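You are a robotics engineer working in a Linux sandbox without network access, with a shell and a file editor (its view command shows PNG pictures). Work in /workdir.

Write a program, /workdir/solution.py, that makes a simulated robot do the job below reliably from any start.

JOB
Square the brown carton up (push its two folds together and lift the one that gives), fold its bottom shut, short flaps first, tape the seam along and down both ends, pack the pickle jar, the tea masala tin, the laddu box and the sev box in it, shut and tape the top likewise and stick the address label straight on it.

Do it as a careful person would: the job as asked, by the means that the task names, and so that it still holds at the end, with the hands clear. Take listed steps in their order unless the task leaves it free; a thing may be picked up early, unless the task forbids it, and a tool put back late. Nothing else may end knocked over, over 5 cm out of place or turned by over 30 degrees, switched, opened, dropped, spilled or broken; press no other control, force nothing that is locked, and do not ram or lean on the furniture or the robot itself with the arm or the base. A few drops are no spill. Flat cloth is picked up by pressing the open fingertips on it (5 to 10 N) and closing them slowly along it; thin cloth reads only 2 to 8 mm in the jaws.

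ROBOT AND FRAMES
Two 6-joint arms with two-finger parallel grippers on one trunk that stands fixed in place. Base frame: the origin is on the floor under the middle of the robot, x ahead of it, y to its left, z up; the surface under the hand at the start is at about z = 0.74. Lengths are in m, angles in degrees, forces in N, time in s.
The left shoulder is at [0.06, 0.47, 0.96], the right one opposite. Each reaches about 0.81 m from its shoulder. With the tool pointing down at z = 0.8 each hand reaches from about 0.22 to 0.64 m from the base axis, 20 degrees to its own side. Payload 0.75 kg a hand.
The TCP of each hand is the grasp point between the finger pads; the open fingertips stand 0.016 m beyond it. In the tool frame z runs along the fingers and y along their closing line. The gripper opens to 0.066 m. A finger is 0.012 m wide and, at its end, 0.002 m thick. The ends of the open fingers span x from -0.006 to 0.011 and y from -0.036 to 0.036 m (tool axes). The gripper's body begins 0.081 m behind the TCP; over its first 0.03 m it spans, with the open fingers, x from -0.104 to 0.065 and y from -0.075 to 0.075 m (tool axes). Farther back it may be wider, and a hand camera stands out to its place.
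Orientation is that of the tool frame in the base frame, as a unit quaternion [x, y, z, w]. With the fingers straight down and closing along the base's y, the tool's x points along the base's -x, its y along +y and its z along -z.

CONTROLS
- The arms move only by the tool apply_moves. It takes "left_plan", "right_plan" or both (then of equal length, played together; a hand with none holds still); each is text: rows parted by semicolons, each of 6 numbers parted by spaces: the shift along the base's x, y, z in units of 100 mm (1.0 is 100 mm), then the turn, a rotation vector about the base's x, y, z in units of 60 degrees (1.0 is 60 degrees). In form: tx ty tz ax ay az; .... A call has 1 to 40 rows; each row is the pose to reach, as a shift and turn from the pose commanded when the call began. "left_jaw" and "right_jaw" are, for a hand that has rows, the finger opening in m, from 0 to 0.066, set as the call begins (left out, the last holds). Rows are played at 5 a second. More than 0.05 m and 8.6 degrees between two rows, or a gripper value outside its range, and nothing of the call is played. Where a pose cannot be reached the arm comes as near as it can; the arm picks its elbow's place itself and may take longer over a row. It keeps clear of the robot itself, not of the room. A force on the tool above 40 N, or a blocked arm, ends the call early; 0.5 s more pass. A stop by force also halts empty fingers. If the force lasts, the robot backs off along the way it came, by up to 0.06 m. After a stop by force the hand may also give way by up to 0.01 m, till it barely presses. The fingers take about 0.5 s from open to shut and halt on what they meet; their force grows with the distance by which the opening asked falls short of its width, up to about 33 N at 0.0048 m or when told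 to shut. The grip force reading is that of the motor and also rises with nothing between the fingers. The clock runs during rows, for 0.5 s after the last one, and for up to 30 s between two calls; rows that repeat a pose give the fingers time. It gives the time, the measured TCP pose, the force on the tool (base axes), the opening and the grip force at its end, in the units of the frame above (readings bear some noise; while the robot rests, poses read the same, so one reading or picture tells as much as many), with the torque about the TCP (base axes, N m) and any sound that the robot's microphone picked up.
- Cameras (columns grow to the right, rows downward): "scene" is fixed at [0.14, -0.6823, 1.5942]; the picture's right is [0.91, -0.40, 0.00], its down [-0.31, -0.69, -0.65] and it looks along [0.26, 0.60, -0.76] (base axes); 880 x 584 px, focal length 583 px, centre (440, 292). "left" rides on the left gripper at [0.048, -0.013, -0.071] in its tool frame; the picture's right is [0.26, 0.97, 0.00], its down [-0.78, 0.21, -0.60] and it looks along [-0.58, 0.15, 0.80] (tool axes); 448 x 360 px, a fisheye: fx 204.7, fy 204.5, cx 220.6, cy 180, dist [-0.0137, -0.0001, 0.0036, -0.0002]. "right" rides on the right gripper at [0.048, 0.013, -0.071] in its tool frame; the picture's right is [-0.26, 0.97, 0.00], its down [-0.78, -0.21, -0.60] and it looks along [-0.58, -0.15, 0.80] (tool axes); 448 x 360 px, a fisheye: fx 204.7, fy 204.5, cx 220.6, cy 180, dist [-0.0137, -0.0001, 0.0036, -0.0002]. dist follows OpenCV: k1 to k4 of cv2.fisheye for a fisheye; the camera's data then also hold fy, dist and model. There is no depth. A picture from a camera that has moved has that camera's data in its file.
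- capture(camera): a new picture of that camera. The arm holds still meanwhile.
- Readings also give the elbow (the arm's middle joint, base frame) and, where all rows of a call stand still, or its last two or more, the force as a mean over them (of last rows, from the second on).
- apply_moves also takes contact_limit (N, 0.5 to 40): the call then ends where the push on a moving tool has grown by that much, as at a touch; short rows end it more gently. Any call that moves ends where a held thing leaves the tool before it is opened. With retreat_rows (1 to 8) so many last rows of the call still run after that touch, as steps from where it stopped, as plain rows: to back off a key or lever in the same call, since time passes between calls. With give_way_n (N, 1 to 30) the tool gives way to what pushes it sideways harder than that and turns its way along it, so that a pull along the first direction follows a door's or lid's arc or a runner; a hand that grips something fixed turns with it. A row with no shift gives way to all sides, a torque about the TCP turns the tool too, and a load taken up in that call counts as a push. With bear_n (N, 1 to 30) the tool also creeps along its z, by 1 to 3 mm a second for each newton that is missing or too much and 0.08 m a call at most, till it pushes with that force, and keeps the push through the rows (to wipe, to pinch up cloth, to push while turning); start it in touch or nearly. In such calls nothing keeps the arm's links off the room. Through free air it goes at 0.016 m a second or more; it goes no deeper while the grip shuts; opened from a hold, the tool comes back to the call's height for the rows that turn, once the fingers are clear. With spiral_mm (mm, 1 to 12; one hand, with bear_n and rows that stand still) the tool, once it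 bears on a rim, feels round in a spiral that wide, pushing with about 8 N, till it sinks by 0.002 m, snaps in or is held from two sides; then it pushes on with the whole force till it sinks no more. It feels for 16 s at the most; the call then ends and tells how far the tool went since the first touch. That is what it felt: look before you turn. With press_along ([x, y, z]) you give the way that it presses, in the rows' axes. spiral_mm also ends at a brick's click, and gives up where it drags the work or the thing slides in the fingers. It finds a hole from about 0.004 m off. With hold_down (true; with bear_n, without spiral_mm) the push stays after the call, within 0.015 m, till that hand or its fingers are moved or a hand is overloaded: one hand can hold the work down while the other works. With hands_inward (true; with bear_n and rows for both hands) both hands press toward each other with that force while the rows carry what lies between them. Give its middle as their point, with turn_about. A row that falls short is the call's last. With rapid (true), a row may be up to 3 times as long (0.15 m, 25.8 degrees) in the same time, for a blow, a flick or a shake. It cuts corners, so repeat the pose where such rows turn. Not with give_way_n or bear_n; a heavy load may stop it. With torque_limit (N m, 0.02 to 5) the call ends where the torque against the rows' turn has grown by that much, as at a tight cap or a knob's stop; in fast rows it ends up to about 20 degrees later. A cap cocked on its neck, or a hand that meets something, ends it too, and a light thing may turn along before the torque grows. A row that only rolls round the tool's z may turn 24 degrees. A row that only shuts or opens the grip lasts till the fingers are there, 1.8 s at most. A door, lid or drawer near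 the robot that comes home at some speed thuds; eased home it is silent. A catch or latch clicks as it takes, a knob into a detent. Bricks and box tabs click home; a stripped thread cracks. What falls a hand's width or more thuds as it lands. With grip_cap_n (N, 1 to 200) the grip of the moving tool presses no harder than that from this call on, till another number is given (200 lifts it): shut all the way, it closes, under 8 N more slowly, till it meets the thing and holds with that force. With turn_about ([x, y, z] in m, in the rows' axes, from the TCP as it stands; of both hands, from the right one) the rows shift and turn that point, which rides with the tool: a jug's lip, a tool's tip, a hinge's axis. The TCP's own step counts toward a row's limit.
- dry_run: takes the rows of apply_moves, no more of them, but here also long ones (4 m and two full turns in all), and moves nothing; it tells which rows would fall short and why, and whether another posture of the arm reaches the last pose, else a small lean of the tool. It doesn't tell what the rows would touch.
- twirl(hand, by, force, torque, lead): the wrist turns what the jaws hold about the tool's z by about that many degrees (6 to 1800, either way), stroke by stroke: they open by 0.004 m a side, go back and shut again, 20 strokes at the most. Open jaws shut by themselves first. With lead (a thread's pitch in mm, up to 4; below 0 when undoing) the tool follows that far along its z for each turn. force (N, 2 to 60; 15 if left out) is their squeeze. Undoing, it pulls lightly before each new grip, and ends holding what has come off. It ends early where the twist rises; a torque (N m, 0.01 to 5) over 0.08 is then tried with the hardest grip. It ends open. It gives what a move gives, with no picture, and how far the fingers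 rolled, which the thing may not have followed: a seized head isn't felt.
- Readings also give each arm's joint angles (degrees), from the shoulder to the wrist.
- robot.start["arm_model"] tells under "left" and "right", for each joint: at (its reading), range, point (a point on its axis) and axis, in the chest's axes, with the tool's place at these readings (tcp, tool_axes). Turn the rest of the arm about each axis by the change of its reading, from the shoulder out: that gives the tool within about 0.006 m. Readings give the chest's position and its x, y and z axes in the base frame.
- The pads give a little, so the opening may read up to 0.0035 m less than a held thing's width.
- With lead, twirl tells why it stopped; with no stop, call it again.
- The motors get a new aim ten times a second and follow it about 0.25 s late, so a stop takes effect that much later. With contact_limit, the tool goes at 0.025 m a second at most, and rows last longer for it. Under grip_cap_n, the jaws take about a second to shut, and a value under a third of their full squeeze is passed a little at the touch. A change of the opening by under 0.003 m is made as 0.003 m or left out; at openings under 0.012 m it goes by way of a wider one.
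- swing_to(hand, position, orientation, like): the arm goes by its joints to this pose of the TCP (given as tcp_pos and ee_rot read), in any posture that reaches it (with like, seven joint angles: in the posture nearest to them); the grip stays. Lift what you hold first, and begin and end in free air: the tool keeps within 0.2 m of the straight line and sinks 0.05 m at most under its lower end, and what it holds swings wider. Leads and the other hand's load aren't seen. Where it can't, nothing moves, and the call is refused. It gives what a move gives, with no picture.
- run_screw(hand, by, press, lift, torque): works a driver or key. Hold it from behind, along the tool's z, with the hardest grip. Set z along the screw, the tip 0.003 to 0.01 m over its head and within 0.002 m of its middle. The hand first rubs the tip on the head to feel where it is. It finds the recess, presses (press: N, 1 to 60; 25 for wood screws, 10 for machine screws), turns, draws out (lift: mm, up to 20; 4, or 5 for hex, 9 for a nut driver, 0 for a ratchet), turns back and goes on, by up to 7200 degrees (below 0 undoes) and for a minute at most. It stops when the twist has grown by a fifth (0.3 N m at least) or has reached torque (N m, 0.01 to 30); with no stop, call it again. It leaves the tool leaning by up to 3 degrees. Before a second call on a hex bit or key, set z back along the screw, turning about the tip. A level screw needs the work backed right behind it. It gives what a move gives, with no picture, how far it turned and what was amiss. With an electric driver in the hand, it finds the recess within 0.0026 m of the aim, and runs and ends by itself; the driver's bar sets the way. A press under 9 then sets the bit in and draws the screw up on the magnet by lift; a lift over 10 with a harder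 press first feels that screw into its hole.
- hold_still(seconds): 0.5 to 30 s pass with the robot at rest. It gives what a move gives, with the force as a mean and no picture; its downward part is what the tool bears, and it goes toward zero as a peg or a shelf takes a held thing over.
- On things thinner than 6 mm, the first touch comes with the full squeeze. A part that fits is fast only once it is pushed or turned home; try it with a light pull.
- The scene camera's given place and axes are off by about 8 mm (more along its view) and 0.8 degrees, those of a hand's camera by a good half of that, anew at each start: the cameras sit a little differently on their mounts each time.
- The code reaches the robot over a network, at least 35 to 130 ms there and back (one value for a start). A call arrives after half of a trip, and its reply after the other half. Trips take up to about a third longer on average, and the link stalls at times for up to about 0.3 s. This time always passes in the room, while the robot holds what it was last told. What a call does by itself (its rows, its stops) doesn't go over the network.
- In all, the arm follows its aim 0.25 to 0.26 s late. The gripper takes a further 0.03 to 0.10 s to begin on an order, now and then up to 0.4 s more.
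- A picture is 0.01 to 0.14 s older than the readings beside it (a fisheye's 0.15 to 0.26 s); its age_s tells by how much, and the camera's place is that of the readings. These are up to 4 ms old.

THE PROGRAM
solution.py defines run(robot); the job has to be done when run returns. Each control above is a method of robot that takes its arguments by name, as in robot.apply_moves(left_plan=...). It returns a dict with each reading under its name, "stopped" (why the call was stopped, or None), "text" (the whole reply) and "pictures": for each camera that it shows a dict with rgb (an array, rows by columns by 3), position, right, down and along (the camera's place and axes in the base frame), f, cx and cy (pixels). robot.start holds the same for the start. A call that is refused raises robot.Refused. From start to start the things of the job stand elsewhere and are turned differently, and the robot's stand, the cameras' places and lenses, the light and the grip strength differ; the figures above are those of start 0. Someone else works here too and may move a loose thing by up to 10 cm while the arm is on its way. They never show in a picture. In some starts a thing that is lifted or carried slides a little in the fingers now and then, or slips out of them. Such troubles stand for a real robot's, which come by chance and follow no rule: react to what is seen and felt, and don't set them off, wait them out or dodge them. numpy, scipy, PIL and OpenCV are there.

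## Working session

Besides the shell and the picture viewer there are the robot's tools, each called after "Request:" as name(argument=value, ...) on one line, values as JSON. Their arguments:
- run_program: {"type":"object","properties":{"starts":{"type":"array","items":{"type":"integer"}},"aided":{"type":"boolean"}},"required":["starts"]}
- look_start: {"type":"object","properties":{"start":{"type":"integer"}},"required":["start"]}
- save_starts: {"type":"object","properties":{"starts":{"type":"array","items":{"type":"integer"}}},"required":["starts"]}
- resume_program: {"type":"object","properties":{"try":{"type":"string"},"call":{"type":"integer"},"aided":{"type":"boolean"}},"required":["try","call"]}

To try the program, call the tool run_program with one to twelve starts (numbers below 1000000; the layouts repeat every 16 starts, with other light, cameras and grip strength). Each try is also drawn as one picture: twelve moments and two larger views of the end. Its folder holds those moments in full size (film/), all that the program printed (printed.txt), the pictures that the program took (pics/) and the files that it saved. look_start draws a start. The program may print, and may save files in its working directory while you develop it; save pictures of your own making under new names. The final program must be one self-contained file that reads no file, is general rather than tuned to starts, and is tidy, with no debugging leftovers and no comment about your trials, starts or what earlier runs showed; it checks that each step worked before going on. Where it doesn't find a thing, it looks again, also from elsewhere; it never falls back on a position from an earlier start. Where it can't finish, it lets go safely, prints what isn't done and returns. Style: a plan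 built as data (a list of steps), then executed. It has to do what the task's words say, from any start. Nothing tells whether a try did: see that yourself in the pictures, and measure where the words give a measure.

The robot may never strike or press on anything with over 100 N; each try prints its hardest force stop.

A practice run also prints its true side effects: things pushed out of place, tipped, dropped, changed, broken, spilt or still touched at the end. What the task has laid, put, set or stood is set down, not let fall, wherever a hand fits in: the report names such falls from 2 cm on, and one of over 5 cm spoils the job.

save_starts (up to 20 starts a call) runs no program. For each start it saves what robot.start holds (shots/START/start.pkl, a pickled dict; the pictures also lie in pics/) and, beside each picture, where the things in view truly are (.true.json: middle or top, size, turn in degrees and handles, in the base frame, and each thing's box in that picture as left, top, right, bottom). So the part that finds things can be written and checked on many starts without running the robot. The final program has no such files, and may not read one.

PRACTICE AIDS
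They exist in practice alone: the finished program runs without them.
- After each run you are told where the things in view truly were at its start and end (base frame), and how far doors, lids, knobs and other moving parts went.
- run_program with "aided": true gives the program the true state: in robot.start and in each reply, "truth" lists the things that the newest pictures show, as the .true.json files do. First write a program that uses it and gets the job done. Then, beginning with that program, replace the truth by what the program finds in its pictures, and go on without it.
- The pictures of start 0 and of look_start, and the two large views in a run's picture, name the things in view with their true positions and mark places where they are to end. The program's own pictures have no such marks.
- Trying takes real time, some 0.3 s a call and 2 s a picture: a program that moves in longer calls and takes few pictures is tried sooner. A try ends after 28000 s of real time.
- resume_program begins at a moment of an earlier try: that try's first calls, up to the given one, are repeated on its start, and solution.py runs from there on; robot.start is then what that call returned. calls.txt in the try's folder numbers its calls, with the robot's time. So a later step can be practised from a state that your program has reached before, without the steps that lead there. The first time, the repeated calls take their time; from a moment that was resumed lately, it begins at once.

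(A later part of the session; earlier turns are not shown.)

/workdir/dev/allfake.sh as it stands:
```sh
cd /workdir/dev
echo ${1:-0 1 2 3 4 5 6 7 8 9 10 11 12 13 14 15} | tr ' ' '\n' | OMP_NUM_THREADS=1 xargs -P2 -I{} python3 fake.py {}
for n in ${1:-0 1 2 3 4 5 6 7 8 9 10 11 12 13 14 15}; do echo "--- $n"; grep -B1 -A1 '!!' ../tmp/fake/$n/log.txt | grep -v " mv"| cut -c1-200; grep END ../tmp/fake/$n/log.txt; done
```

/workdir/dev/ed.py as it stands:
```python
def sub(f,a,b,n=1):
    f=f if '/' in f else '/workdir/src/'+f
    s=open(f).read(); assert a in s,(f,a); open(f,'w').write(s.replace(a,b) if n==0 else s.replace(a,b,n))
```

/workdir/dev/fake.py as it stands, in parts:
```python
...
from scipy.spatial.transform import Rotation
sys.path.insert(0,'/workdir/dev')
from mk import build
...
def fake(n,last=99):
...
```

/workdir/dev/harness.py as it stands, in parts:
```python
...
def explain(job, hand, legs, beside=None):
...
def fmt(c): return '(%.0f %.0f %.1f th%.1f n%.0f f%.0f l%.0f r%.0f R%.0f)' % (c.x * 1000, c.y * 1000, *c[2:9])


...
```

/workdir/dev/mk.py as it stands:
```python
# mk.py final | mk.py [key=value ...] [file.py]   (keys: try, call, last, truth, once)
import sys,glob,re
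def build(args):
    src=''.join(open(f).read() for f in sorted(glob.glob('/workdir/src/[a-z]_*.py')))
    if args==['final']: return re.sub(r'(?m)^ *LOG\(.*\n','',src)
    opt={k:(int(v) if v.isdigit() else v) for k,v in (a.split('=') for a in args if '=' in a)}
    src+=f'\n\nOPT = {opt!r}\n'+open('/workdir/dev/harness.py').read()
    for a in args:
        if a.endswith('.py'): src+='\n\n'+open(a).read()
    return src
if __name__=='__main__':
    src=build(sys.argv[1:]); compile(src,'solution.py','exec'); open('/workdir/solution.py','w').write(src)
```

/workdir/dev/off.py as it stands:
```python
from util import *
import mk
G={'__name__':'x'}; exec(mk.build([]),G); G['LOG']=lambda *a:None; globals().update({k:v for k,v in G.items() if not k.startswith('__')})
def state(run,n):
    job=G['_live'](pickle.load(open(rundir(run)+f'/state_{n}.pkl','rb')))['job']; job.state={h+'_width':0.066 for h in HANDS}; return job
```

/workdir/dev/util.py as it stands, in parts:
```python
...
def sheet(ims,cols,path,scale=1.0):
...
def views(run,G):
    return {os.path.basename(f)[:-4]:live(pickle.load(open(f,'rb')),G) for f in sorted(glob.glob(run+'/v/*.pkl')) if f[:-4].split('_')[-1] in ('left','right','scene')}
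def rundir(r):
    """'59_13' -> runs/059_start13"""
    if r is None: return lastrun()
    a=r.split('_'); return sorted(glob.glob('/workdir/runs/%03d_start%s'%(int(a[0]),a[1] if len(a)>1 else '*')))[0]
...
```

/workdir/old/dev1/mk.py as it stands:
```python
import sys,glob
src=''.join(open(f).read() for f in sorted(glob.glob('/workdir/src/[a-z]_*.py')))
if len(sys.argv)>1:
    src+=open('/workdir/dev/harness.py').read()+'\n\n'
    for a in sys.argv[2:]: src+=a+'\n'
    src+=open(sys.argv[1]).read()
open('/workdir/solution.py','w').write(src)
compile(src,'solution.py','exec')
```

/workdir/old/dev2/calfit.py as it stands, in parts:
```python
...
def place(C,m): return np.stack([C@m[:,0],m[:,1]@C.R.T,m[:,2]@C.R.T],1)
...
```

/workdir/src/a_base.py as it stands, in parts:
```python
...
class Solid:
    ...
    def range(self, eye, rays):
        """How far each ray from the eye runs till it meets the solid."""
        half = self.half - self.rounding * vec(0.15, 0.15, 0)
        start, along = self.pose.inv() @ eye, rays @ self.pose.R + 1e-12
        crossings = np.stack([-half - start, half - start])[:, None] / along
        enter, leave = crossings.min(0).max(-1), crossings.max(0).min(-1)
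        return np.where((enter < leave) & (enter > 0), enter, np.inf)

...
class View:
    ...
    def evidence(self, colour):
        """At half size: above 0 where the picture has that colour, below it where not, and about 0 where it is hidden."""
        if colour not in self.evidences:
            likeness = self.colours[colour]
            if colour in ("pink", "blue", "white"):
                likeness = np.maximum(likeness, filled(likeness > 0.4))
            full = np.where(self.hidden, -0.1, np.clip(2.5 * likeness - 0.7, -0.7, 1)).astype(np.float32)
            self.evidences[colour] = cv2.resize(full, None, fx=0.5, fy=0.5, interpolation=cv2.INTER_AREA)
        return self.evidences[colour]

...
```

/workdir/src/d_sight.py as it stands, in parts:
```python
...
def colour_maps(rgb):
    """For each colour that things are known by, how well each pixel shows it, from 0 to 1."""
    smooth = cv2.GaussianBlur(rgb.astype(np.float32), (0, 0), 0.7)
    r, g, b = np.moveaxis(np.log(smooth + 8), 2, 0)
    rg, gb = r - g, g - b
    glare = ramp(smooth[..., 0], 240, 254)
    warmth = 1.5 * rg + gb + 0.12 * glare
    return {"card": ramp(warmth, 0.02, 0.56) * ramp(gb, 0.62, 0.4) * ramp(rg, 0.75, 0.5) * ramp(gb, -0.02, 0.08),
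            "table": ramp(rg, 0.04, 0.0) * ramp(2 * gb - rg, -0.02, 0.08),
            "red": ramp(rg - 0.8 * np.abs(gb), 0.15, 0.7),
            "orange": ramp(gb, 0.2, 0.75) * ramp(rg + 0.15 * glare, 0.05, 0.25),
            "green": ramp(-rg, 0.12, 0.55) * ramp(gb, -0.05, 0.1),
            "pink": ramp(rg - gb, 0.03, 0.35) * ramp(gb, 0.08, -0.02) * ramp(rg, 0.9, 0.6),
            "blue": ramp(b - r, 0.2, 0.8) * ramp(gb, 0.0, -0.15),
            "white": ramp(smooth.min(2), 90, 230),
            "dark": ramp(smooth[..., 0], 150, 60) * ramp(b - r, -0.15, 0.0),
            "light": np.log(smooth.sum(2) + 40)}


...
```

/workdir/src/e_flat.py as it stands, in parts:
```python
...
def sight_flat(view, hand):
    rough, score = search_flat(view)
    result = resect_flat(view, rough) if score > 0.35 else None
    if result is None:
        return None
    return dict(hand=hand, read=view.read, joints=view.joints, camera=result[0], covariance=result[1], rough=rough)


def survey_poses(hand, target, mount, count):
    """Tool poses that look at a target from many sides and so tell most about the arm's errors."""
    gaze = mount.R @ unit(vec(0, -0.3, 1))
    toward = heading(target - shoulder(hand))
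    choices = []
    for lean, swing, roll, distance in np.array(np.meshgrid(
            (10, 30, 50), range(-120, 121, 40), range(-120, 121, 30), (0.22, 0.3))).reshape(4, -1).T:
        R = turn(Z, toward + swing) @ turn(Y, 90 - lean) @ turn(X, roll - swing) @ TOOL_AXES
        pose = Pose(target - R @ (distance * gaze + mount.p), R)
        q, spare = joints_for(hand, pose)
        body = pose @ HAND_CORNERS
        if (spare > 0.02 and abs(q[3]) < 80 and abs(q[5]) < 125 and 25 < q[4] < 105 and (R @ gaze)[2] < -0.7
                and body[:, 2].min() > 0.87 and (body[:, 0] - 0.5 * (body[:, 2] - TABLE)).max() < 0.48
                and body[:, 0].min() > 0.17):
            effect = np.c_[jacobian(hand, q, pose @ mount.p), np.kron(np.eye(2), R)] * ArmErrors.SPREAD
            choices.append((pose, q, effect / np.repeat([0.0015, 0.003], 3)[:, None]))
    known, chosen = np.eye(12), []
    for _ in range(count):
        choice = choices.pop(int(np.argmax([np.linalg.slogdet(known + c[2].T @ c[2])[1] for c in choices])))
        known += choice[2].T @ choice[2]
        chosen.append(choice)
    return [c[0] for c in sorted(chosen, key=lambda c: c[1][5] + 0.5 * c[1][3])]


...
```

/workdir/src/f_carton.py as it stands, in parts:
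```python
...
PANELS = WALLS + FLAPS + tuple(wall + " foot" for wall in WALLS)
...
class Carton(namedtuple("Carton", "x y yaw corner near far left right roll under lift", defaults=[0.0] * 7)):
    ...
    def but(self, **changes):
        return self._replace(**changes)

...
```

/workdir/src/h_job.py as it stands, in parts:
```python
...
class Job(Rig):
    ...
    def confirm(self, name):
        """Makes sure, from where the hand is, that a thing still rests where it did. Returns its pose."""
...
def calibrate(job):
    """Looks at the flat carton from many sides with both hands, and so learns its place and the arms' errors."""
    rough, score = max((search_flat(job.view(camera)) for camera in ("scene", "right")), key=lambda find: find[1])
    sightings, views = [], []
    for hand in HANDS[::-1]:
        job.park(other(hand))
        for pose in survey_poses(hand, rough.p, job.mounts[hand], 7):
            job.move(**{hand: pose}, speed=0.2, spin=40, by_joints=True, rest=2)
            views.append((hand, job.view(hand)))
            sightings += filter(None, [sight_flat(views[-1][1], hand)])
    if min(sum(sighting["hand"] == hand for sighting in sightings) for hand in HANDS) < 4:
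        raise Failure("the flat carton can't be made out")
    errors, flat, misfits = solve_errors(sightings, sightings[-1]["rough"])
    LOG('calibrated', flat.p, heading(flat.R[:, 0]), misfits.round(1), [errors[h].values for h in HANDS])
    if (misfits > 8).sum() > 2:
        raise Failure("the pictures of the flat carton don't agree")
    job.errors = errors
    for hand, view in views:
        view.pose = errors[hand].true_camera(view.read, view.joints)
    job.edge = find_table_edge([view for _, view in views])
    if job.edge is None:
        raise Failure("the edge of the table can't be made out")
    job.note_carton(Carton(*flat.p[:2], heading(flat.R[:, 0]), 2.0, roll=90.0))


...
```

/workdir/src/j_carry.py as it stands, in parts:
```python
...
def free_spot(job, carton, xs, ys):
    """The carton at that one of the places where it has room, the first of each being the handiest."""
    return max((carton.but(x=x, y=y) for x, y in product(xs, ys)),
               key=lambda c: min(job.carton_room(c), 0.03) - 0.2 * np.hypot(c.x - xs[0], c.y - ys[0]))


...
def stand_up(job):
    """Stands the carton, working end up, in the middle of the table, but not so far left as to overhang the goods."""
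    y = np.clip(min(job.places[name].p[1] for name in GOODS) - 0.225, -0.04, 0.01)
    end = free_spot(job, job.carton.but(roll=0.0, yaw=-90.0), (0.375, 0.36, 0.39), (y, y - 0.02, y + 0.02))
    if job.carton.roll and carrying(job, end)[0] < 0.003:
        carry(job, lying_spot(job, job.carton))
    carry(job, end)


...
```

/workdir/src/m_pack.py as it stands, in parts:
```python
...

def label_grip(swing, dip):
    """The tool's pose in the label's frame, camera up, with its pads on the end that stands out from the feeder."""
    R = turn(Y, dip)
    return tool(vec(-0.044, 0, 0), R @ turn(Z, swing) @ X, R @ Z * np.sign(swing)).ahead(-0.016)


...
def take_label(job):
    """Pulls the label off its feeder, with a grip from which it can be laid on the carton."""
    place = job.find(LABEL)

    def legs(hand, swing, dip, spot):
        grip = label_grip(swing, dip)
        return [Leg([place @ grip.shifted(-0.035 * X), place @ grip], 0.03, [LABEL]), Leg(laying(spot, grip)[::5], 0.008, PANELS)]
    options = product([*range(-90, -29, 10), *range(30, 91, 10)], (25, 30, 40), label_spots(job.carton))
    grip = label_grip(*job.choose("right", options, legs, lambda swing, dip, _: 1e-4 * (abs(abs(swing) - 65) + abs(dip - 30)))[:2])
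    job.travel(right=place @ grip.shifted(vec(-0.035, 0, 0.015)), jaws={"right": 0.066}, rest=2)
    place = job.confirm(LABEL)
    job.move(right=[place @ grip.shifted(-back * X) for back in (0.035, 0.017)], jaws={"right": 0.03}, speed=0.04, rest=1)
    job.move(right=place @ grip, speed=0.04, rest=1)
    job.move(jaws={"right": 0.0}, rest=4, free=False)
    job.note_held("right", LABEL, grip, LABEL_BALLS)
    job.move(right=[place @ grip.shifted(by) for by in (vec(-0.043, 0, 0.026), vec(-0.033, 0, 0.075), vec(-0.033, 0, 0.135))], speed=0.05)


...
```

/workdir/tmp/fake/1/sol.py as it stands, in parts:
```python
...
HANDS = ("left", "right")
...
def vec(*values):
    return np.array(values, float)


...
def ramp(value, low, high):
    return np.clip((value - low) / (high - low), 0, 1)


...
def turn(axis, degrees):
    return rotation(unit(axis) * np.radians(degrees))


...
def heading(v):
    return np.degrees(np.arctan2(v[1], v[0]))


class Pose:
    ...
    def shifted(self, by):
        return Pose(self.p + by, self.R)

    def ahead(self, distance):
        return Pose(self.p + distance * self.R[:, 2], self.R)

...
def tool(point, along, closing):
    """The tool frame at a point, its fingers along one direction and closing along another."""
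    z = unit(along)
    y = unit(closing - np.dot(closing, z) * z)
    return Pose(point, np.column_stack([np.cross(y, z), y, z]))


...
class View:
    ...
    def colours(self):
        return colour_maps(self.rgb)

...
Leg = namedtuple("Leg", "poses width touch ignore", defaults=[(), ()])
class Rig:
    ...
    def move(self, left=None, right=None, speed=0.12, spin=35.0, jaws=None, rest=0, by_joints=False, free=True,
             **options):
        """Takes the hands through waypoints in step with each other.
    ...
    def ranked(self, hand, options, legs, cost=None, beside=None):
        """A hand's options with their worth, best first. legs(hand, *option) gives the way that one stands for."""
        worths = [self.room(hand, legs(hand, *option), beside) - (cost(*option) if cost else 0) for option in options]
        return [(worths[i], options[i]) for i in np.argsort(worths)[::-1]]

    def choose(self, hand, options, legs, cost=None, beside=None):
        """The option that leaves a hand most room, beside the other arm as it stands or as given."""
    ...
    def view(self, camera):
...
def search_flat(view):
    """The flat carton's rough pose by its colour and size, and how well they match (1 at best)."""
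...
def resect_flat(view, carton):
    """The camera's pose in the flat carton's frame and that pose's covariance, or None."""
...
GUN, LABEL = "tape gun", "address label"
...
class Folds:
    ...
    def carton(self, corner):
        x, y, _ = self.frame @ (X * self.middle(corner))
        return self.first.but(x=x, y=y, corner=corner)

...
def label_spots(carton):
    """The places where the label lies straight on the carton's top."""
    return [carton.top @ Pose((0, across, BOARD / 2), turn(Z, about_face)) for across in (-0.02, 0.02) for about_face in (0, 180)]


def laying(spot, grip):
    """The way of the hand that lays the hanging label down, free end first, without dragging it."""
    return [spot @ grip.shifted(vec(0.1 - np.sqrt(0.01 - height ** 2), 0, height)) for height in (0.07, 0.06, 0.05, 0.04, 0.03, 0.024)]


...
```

View /workdir/tmp/a.png

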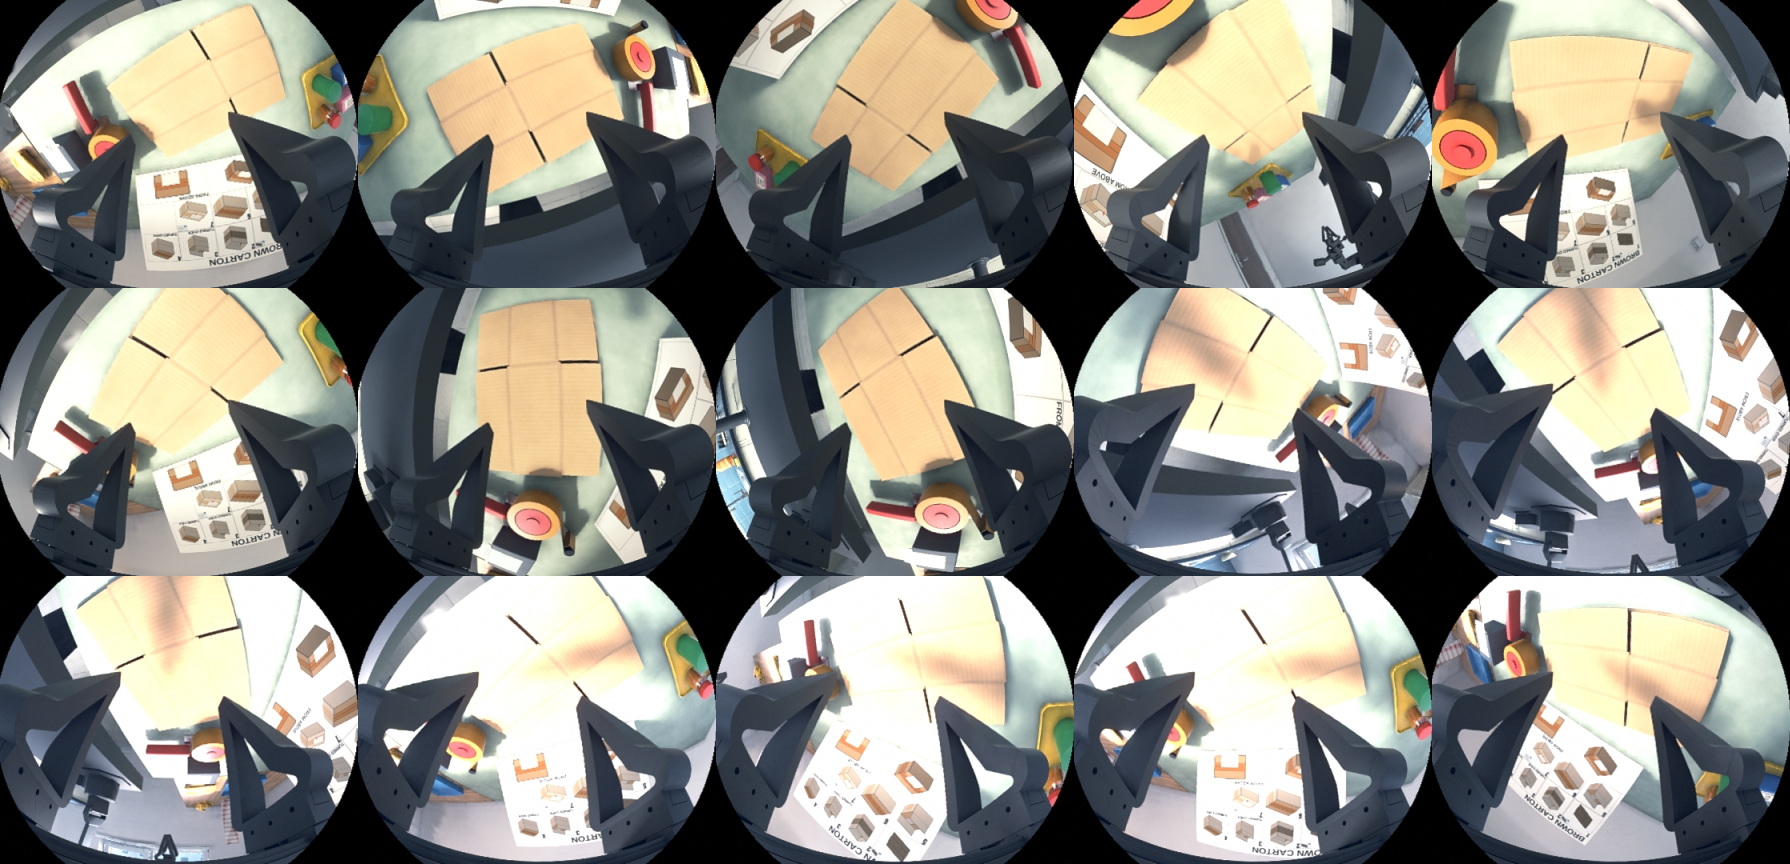

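```bash
cd /workdir/dev; cat > /tmp/e.py <<'E'
import sys; sys.path.insert(0,'/workdir/dev')
from ed import sub
sub('d_sight.py','''    warmth = 1.5 * rg + gb + 0.12 * glare
    return {"card": ramp(warmth, 0.02, 0.56) * ramp(gb, 0.62, 0.4) * ramp(rg, 0.75, 0.5) * ramp(gb, -0.02, 0.08),
            "table": ramp(rg, 0.04, 0.0) * ramp(2 * gb - rg, -0.02, 0.08),
''','''    table = ramp(rg, 0.04, 0.0) * ramp(2 * gb - rg, -0.02, 0.08)
    cast = np.average(r - b, weights=table * ramp(smooth[..., 1], 100, 130) * ramp(smooth[..., 1], 240, 220) + 1e-9)
    warmth = np.maximum(ramp(1.5 * rg + gb + 0.12 * glare, 0.02, 0.56) * ramp(gb, -0.02, 0.08),
                        0.8 * glare * ramp(r - b - max(cast + 0.04, 0), 0.0, 0.12))
    return {"card": warmth * ramp(gb, 0.62, 0.4) * ramp(rg, 0.75, 0.5),
            "table": table,
''')
E
cp ../src/d_sight.py /tmp/d_sight_old.py; sleep 200; python3 /tmp/e.py; python3 - <<'E'
from off import *
r=rundir('59_13'); V=views(r,G); ims=[]
for k,v in V.items():
    if 'scene' in k or not hasattr(v,'read'): continue
    P,s=search_flat(v); res=resect_flat(v,P) if s>0.1 else None
    print(k,round(s,2),res is not None, (P.p*1000).round(), round(heading(P.R[:,0])))
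    ims.append((v.colours['card']*255).astype(np.uint8))
sheet(ims,5,'/workdir/tmp/a.png',0.6)
E
```

```text
0002_right 0.6 True [390. -88. 740.] -72
0005_right 0.69 True [ 378. -100.  740.] -72
0007_right 0.68 True [372. -88. 740.] -72
0009_right 0.54 True [378. -58. 740.] -76
0011_right 0.65 True [390. -76. 740.] -72
0013_right 0.54 True [396. -94. 740.] -72
0015_right 0.74 True [390. -88. 740.] -72
0017_right 0.76 True [390. -94. 740.] -72
0020_left 0.43 True [384. -52. 740.] -72
0022_left 0.47 True [396. -58. 740.] -72
0024_left 0.41 True [396. -40. 740.] -72
0026_left 0.15 False [ 408. -346.  740.] -40
0028_left 0.13 False [450.  62. 740.] -140
0030_left 0.09 False [ 384. -406.  740.] -112
0032_left 0.51 True [384. -70. 740.] -76
```

View /workdir/tmp/a.png

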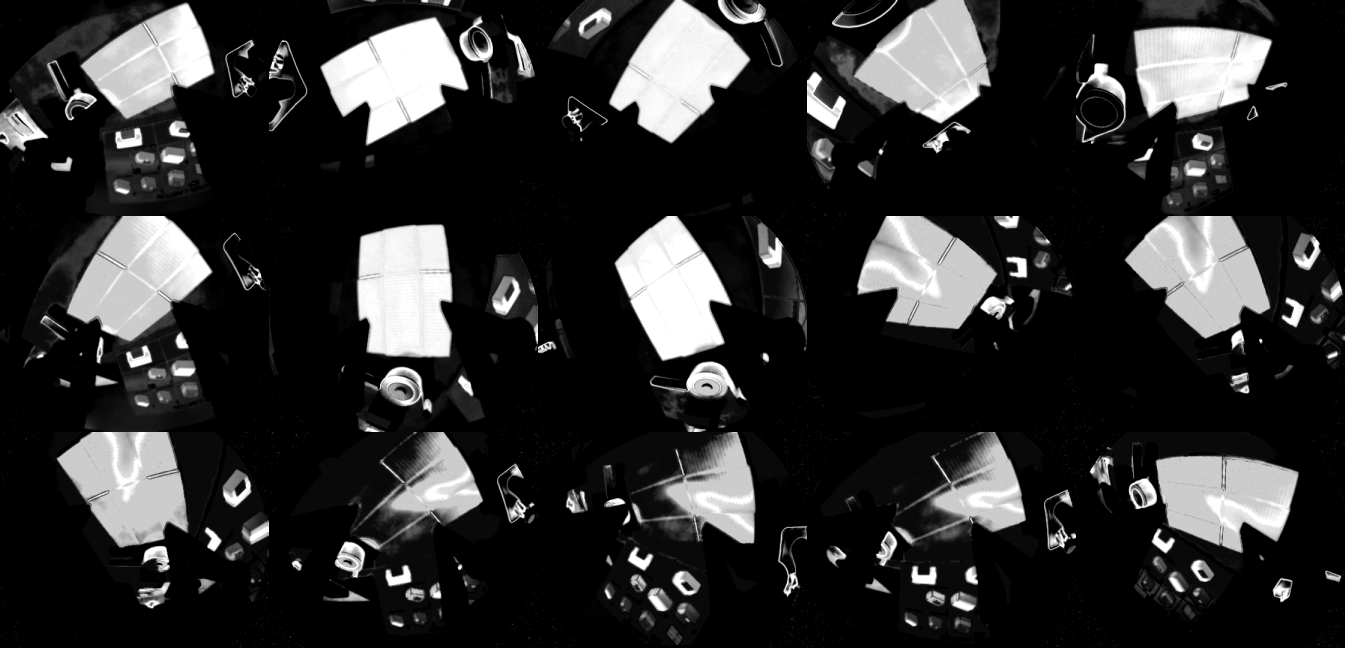

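```bash
cd /workdir/dev; cat > /tmp/e.py <<'E'
import sys; sys.path.insert(0,'/workdir/dev')
from ed import sub
sub('e_flat.py','''def survey_poses(hand, target, mount, count):
    """Tool poses that look at a target from many sides and so tell most about the arm's errors."""''','''def survey_poses(hand, target, mount):
    """Tool poses that look at a target from many sides and so tell most about the arm's errors, and some to spare."""''')
sub('e_flat.py',"    for _ in range(count):\n","    for _ in range(min(16, len(choices))):\n")
sub('e_flat.py',"    return [c[0] for c in sorted(chosen, key=lambda c: c[1][5] + 0.5 * c[1][3])]","    return [c[0] for c in sorted(chosen[:7], key=lambda c: c[1][5] + 0.5 * c[1][3]) + chosen[7:]]")
sub('h_job.py','''        for pose in survey_poses(hand, rough.p, job.mounts[hand], 7):
            job.move(**{hand: pose}, speed=0.2, spin=40, by_joints=True, rest=2)
            views.append((hand, job.view(hand)))
            sightings += filter(None, [sight_flat(views[-1][1], hand)])
''','''        for pose in survey_poses(hand, rough.p, job.mounts[hand]):
            if sum(sighting["hand"] == hand for sighting in sightings) < 7:
                job.move(**{hand: pose}, speed=0.2, spin=40, by_joints=True, rest=2)
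                views.append((hand, job.view(hand)))
                sightings += filter(None, [sight_flat(views[-1][1], hand)])
''')
sub('a_base.py','''            full = np.where(self.hidden, -0.1, np.clip''','''            unknown = (self.hidden > 0) | (self.rgb.min(2) > 250) & (colour != "white")
            full = np.where(unknown, -0.1, np.clip''')
E
sleep 240; cat /tmp/allfake.txt; python3 /tmp/e.py
```

```text
--- 0
== END [336] sim 678 real 57
--- 1
== END [348] sim 689 real 62
--- 2
== END [350] sim 728 real 62
--- 3
  choose pack left -0.0158 (0, -20, 180) <-10 L1@1 ball36 near flap>
!! [199] attempt 0 Failure('the left hand has no room') [('pack', 1912), ('choose', 487)]
STOPPED at 14 pack the laddu box
--- 4
== END [348] sim 701 real 59
--- 5
== END [348] sim 685 real 57
--- 6
== END [338] sim 684 real 51
--- 7
== END [348] sim 685 real 57
--- 8
== END [349] sim 702 real 59
--- 9
  choose take_label right -0.0117 (-60, 30, <sol.Pose object at 0x7f1b77ef3710>) <-9 L0@0 ball27 trunk>
!! [321] attempt 0 Failure('the right hand has no room') [('stick_label', 2030), ('take_label', 1977), ('choose', 487)]
STOPPED at 23 stick the label on
--- 10
== END [346] sim 682 real 54
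--- 11
== END [336] sim 667 real 53
--- 12
== END [338] sim 690 real 54
--- 13
== END [349] sim 692 real 54
--- 14
   path right [ 65.  50.  11. -23.  87.  17.] -0.0017
!! [112] attempt 0 Failure("the right arm can't follow its path") [('tape_seam', 1822), ('lead', 1790), ('_spied', 2340), ('move', 421), ('_paced', 591)]
STOPPED at 7 tape the bottom
--- 15
== END [346] sim 682 real 55

real	7m33.794s
user	13m56.627s
sys	0m1.751s
```

```bash
cd /workdir/dev; cat > t_fk.py <<'E'
import sys,pickle; from fake import fake
n=int(sys.argv[1]); g=fake(n); pickle.dump(g['_plain'](dict(job=g['JOB'])),open(f'/workdir/tmp/fake/{n}/job.pkl','wb'))
E
cat >> off.py <<'E'
def fakejob(n):
    job=G['_live'](pickle.load(open(f'/workdir/tmp/fake/{n}/job.pkl','rb')))['job']; job.state={h+'_width':0.066 for h in HANDS}; return job
E
(python3 t_fk.py 9 & python3 t_fk.py 3; python3 t_fk.py 14; wait); python3 - <<'E'
from off import *
job=fakejob(9); place=job.places[LABEL]; print(place.p,heading(place.R[:,0]),fmt(job.carton))
def legs(hand,swing,dip,flip,k):
    R=turn(Y,dip); grip=tool(vec(-0.044,0,0),R@turn(Z,swing)@X,R@Z*np.sign(swing)*flip).ahead(-0.016)
    return [Leg([place @ grip.shifted(-0.035 * X), place @ grip], 0.03, [LABEL]), Leg(laying(label_spots(job.carton)[k], grip)[::5], 0.008, PANELS)]
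for w,o in job.ranked('right',list(product([*range(-100,-29,10),*range(30,101,10)],(25,30,40,50),(1,-1),range(4))),legs)[:25:2]: print(round(w,4),o,explain(job,'right',legs('right',*o)))
job=fakejob(3); print(fmt(job.carton),{k:(v.p*1000).round() for k,v in job.places.items()})
job=fakejob(14); print(fmt(job.carton),{k:((v.p*1000).round(),round(heading(v.R[:,0]))) for k,v in job.places.items()},job.edge.p,heading(job.edge.R[:,0]))
E
grep station ../tmp/fake/*/log.txt | awk 'NR%2==1' | cut -c13-100
```

```text
[ 0.332 -0.454  0.815] -10.0 (390 -70 -32.0 th90.0 n90 f90 l90 r90 R0)
0.0113 (-80, 40, -1, 1) 
0.0048 (-70, 30, -1, 1) 
0.0006 (-70, 50, -1, 1) <4 L0@0 ball18 trunk>
-0.0017 (-80, 30, -1, 1) <2 L0@0 ball32 trunk>
-0.0036 (-70, 40, -1, 3) <-1 L1@1 ball23 near>
-0.0049 (-90, 25, -1, 1) <-1 L0@1 ball28 tape gun>
-0.0049 (-90, 50, -1, 1) <-1 L0@1 ball28 tape gun>
-0.0049 (-90, 25, -1, 3) <-1 L0@1 ball28 tape gun>
-0.0051 (-80, 30, -1, 3) <-2 L1@1 ball18 near>
-0.0056 (-30, 50, -1, 1) <-4 L0@0 ball23 trunk>
-0.0073 (-30, 50, 1, 3) <-4 L0@0 ball22 trunk>
-0.0082 (-90, 30, -1, 3) <-5 L1@1 ball36 near flap>
-0.0104 (-80, 25, -1, 1) <-7 L0@0 ball32 trunk>
(375 -25 -90.0 th90.0 n-52 f-52 l-52 r-52 R0) {'pickle jar': array([409.,  34., 784.]), 'tea masala tin': array([342.,  33., 783.]), 'laddu box': array([440., 200., 764.]), 'sev box': array([509., 268., 766.]), 'tape gun': array([ 599., -380.,  769.]), 'address label': array([ 393., -495.,  815.])}
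(420 30 -50.0 th90.0 n90 f90 l90 r90 R0) {'pickle jar': (array([480., 287., 780.]), 162), 'tea masala tin': (array([394., 330., 779.]), 148), 'laddu box': (array([526., 379., 764.]), 157), 'sev box': (array([440., 422., 766.]), 157), 'tape gun': (array([ 599., -287.,  769.]), -2), 'address label': (array([ 374., -402.,  815.]), -3)} [0.316 0.34  0.74 ] 6.000000000000001
0/log.txt:  station [  0.39  -0.07 -32.  ] 0.0141
1/log.txt:  station [  0.375  -0.07  -32.   ] 0.0145
10/log.txt:  station [  0.375  -0.07  -32.   ] 0.0145
11/log.txt:  station [  0.375  -0.07  -32.   ] 0.0145
12/log.txt:  station [  0.345  -0.03  -26.   ] 0.0121
13/log.txt:  station [  0.375  -0.07  -32.   ] 0.0107
14/log.txt:  station [  0.42   0.03 -50.  ] -0.0107
15/log.txt:  station [  0.39  -0.07 -32.  ] 0.0141
2/log.txt:  station [  0.375  -0.01  -26.   ] 0.004
4/log.txt:  station [  0.375  -0.07  -32.   ] 0.0145
5/log.txt:  station [  0.375  -0.07  -32.   ] 0.0145
6/log.txt:  station [  0.405  -0.07  -32.   ] 0.0132
7/log.txt:  station [  0.375  -0.07  -32.   ] 0.0145
8/log.txt:  station [  0.375  -0.05  -32.   ] 0.0145
9/log.txt:  station [  0.375  -0.07  -32.   ] 0.0145
```

```bash
cd /workdir/dev; cat > /tmp/e.py <<'E'
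import sys; sys.path.insert(0,'/workdir/dev')
from ed import sub
sub('j_carry.py','''    """Stands the carton, working end up, in the middle of the table, but not so far left as to overhang the goods."""
    y = np.clip(min(job.places[name].p[1] for name in GOODS) - 0.225, -0.04, 0.01)
    end = free_spot(job, job.carton.but(roll=0.0, yaw=-90.0), (0.375, 0.36, 0.39), (y, y - 0.02, y + 0.02))
''','''    """Stands the carton, working end up, clear of the goods and yet with all of it in the left arm's reach."""
    y = np.clip(min(job.places[name].p[1] for name in GOODS) - 0.225, -0.03, 0.01)
    x = min(0.375, 0.39 + 1.7 * y)
    end = free_spot(job, job.carton.but(roll=0.0, yaw=-90.0), (x, x - 0.015, x + 0.015), (y, y - 0.02, y + 0.02))
''')
sub('m_pack.py','''def label_grip(swing, dip):
    """The tool's pose in the label's frame, camera up, with its pads on the end that stands out from the feeder."""''','''def label_grip(swing, dip, camera_up):
    """The tool's pose in the label's frame, with its pads on the end that stands out from the feeder."""''')
sub('m_pack.py',"R @ Z * np.sign(swing)).ahead","R @ Z * (swing if camera_up else -swing)).ahead")
sub('m_pack.py','''    def legs(hand, swing, dip, spot):
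        grip = label_grip(swing, dip)''','''    def legs(hand, spot, *form):
        grip = label_grip(*form)''')
sub('m_pack.py','''    options = product([*range(-90, -29, 10), *range(30, 91, 10)], (25, 30, 40), label_spots(job.carton))
    grip = label_grip(*job.choose("right", options, legs, lambda swing, dip, _: 1e-4 * (abs(abs(swing) - 65) + abs(dip - 30)))[:2])
''','''
    def cost(spot, swing, dip, camera_up):
        return 1e-4 * (abs(abs(swing) - 65) + abs(dip - 30)) + 0.008 * (not camera_up)
    options = product(label_spots(job.carton), [*range(-90, -29, 10), *range(30, 91, 10)], (25, 30, 40), (True, False))
    _, swing, dip, camera_up = job.choose("right", options, legs, cost)
    grip = label_grip(swing, dip, camera_up)
''')
sub('m_pack.py',"    place = job.confirm(LABEL)\n","    place = job.confirm(LABEL) if camera_up else place\n")
E
python3 /tmp/e.py; bash allfake.sh "3 9"; grep -E "choose (pack|take_l|lay|push_flaps)" ../tmp/fake/{3,9}/log.txt | cut -c13-200; cd ..; python3 dev/mk.py
```

```text
--- 3
== END [338] sim 671 real 54
--- 9
== END [347] sim 687 real 54
3/log.txt:  choose push_flaps 0.0088 [((0.0111), ((148.0), 25, 15, 90), ''), ((0.0088), ((-32.0), 25, -15, 270), '')]
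3/log.txt:  choose push_flaps 0.019 [((0.0192), ((90.0), 20, -30, 225), ''), ((0.019), ((-90.0), 0, 0, 180), '')]
3/log.txt:  choose push_flaps 0.0179 [((0.0191), ((3.508354649267438e-15), 0, 30, 0), ''), ((0.0179), ((-180.0), 30, 0, 0), '')]
3/log.txt:  choose pack left 0.0006 (0, 0, 180) <2 L1@1 ball11 left flap>
3/log.txt:  choose pack left -0.0009 (0, 0, 180) <0 L1@1 ball11 left flap>
3/log.txt:  choose pack left -0.0048 (0, -10, 180) <-1 L1@1 ball7 right flap>
3/log.txt:  choose pack left 0.0013 (180, -10, 180) <5 L1@1 ball36 near flap>
3/log.txt:  choose push_flaps 0.0193 [((0.0197), ((3.508354649267438e-15), -15, 30, 315), ''), ((0.0193), ((-180.0), 25, -30, 270), '')]
3/log.txt:  choose push_flaps 0.0198 [((0.0199), ((90.0), 5, 0, 225), ''), ((0.0198), ((-90.0), -5, 0, 135), '')]
3/log.txt:  choose push_flaps 0.006 [((0.0198), ((148.0), 15, 0, 135), ''), ((0.006), ((-32.0), 5, 0, 45), '')]
3/log.txt:  choose take_label right 0.016 (<sol.Pose object at 0x7fb9d2131970>, 70, 30, True) 
3/log.txt:  choose lay_label right 0.0165 [<sol.Pose object at 0x7fb9d2118830>] 
3/log.txt:  choose lay_label left 0.0145 ((58.0000), 25, 20, 180) 
9/log.txt:  choose push_flaps 0.0088 [((0.0111), ((148.0), 25, 15, 90), ''), ((0.0088), ((-32.0), 25, -15, 270), '')]
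9/log.txt:  choose push_flaps 0.019 [((0.0193), ((90.0), 20, -30, 225), ''), ((0.019), ((-90.0), 0, 0, 180), '')]
9/log.txt:  choose push_flaps 0.0179 [((0.0189), ((3.508354649267438e-15), 10, 45, 315), ''), ((0.0179), ((-180.0), 30, 0, 180), '')]
9/log.txt:  choose pack left 0.0007 (0, 0, 180) <2 L1@1 ball11 left flap>
9/log.txt:  choose pack left -0.0008 (0, 0, 180) <0 L1@1 ball11 left flap>
9/log.txt:  choose pack left -0.0005 (180, 0, 180) <1 L1@1 ball3 right flap>
9/log.txt:  choose pack left 0.0132 (180, 0, 180) 
9/log.txt:  choose push_flaps 0.0193 [((0.0196), ((3.508354649267438e-15), -15, 30, 315), ''), ((0.0193), ((-180.0), 25, 15, 270), '')]
9/log.txt:  choose push_flaps 0.0199 [((0.0199), ((90.0), -5, 0, 225), ''), ((0.0199), ((-90.0), 5, 0, 135), '')]
9/log.txt:  choose push_flaps 0.006 [((0.0198), ((148.0), 15, 0, 135), ''), ((0.006), ((-32.0), 5, 0, 45), '')]
9/log.txt:  choose take_label right 0.0008 (<sol.Pose object at 0x7f580a31e150>, -80, 40, False) 
9/log.txt:  choose lay_label right 0.0167 [<sol.Pose object at 0x7f580a31f0b0>] 
9/log.txt:  choose lay_label left 0.02 ((58.0000), 10, 20, 240) 
```

```bash
cd /workdir; ls; wc -l src/*.py solution.py; ls runs | tail -5
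```

```text
dev
old
pics
runs
shots
solution.py
src
start0
tmp
   240 src/a_base.py
   110 src/b_arm.py
   283 src/c_rig.py
   145 src/d_sight.py
   134 src/e_flat.py
   104 src/f_carton.py
    70 src/g_things.py
   179 src/h_job.py
   160 src/i_square.py
   132 src/j_carry.py
   120 src/k_flaps.py
   185 src/l_tape.py
   200 src/m_pack.py
    82 src/z_plan.py
  2394 solution.py
  4538 total
071_start1
072_start1
073_start1
074_start1
075_start1
```

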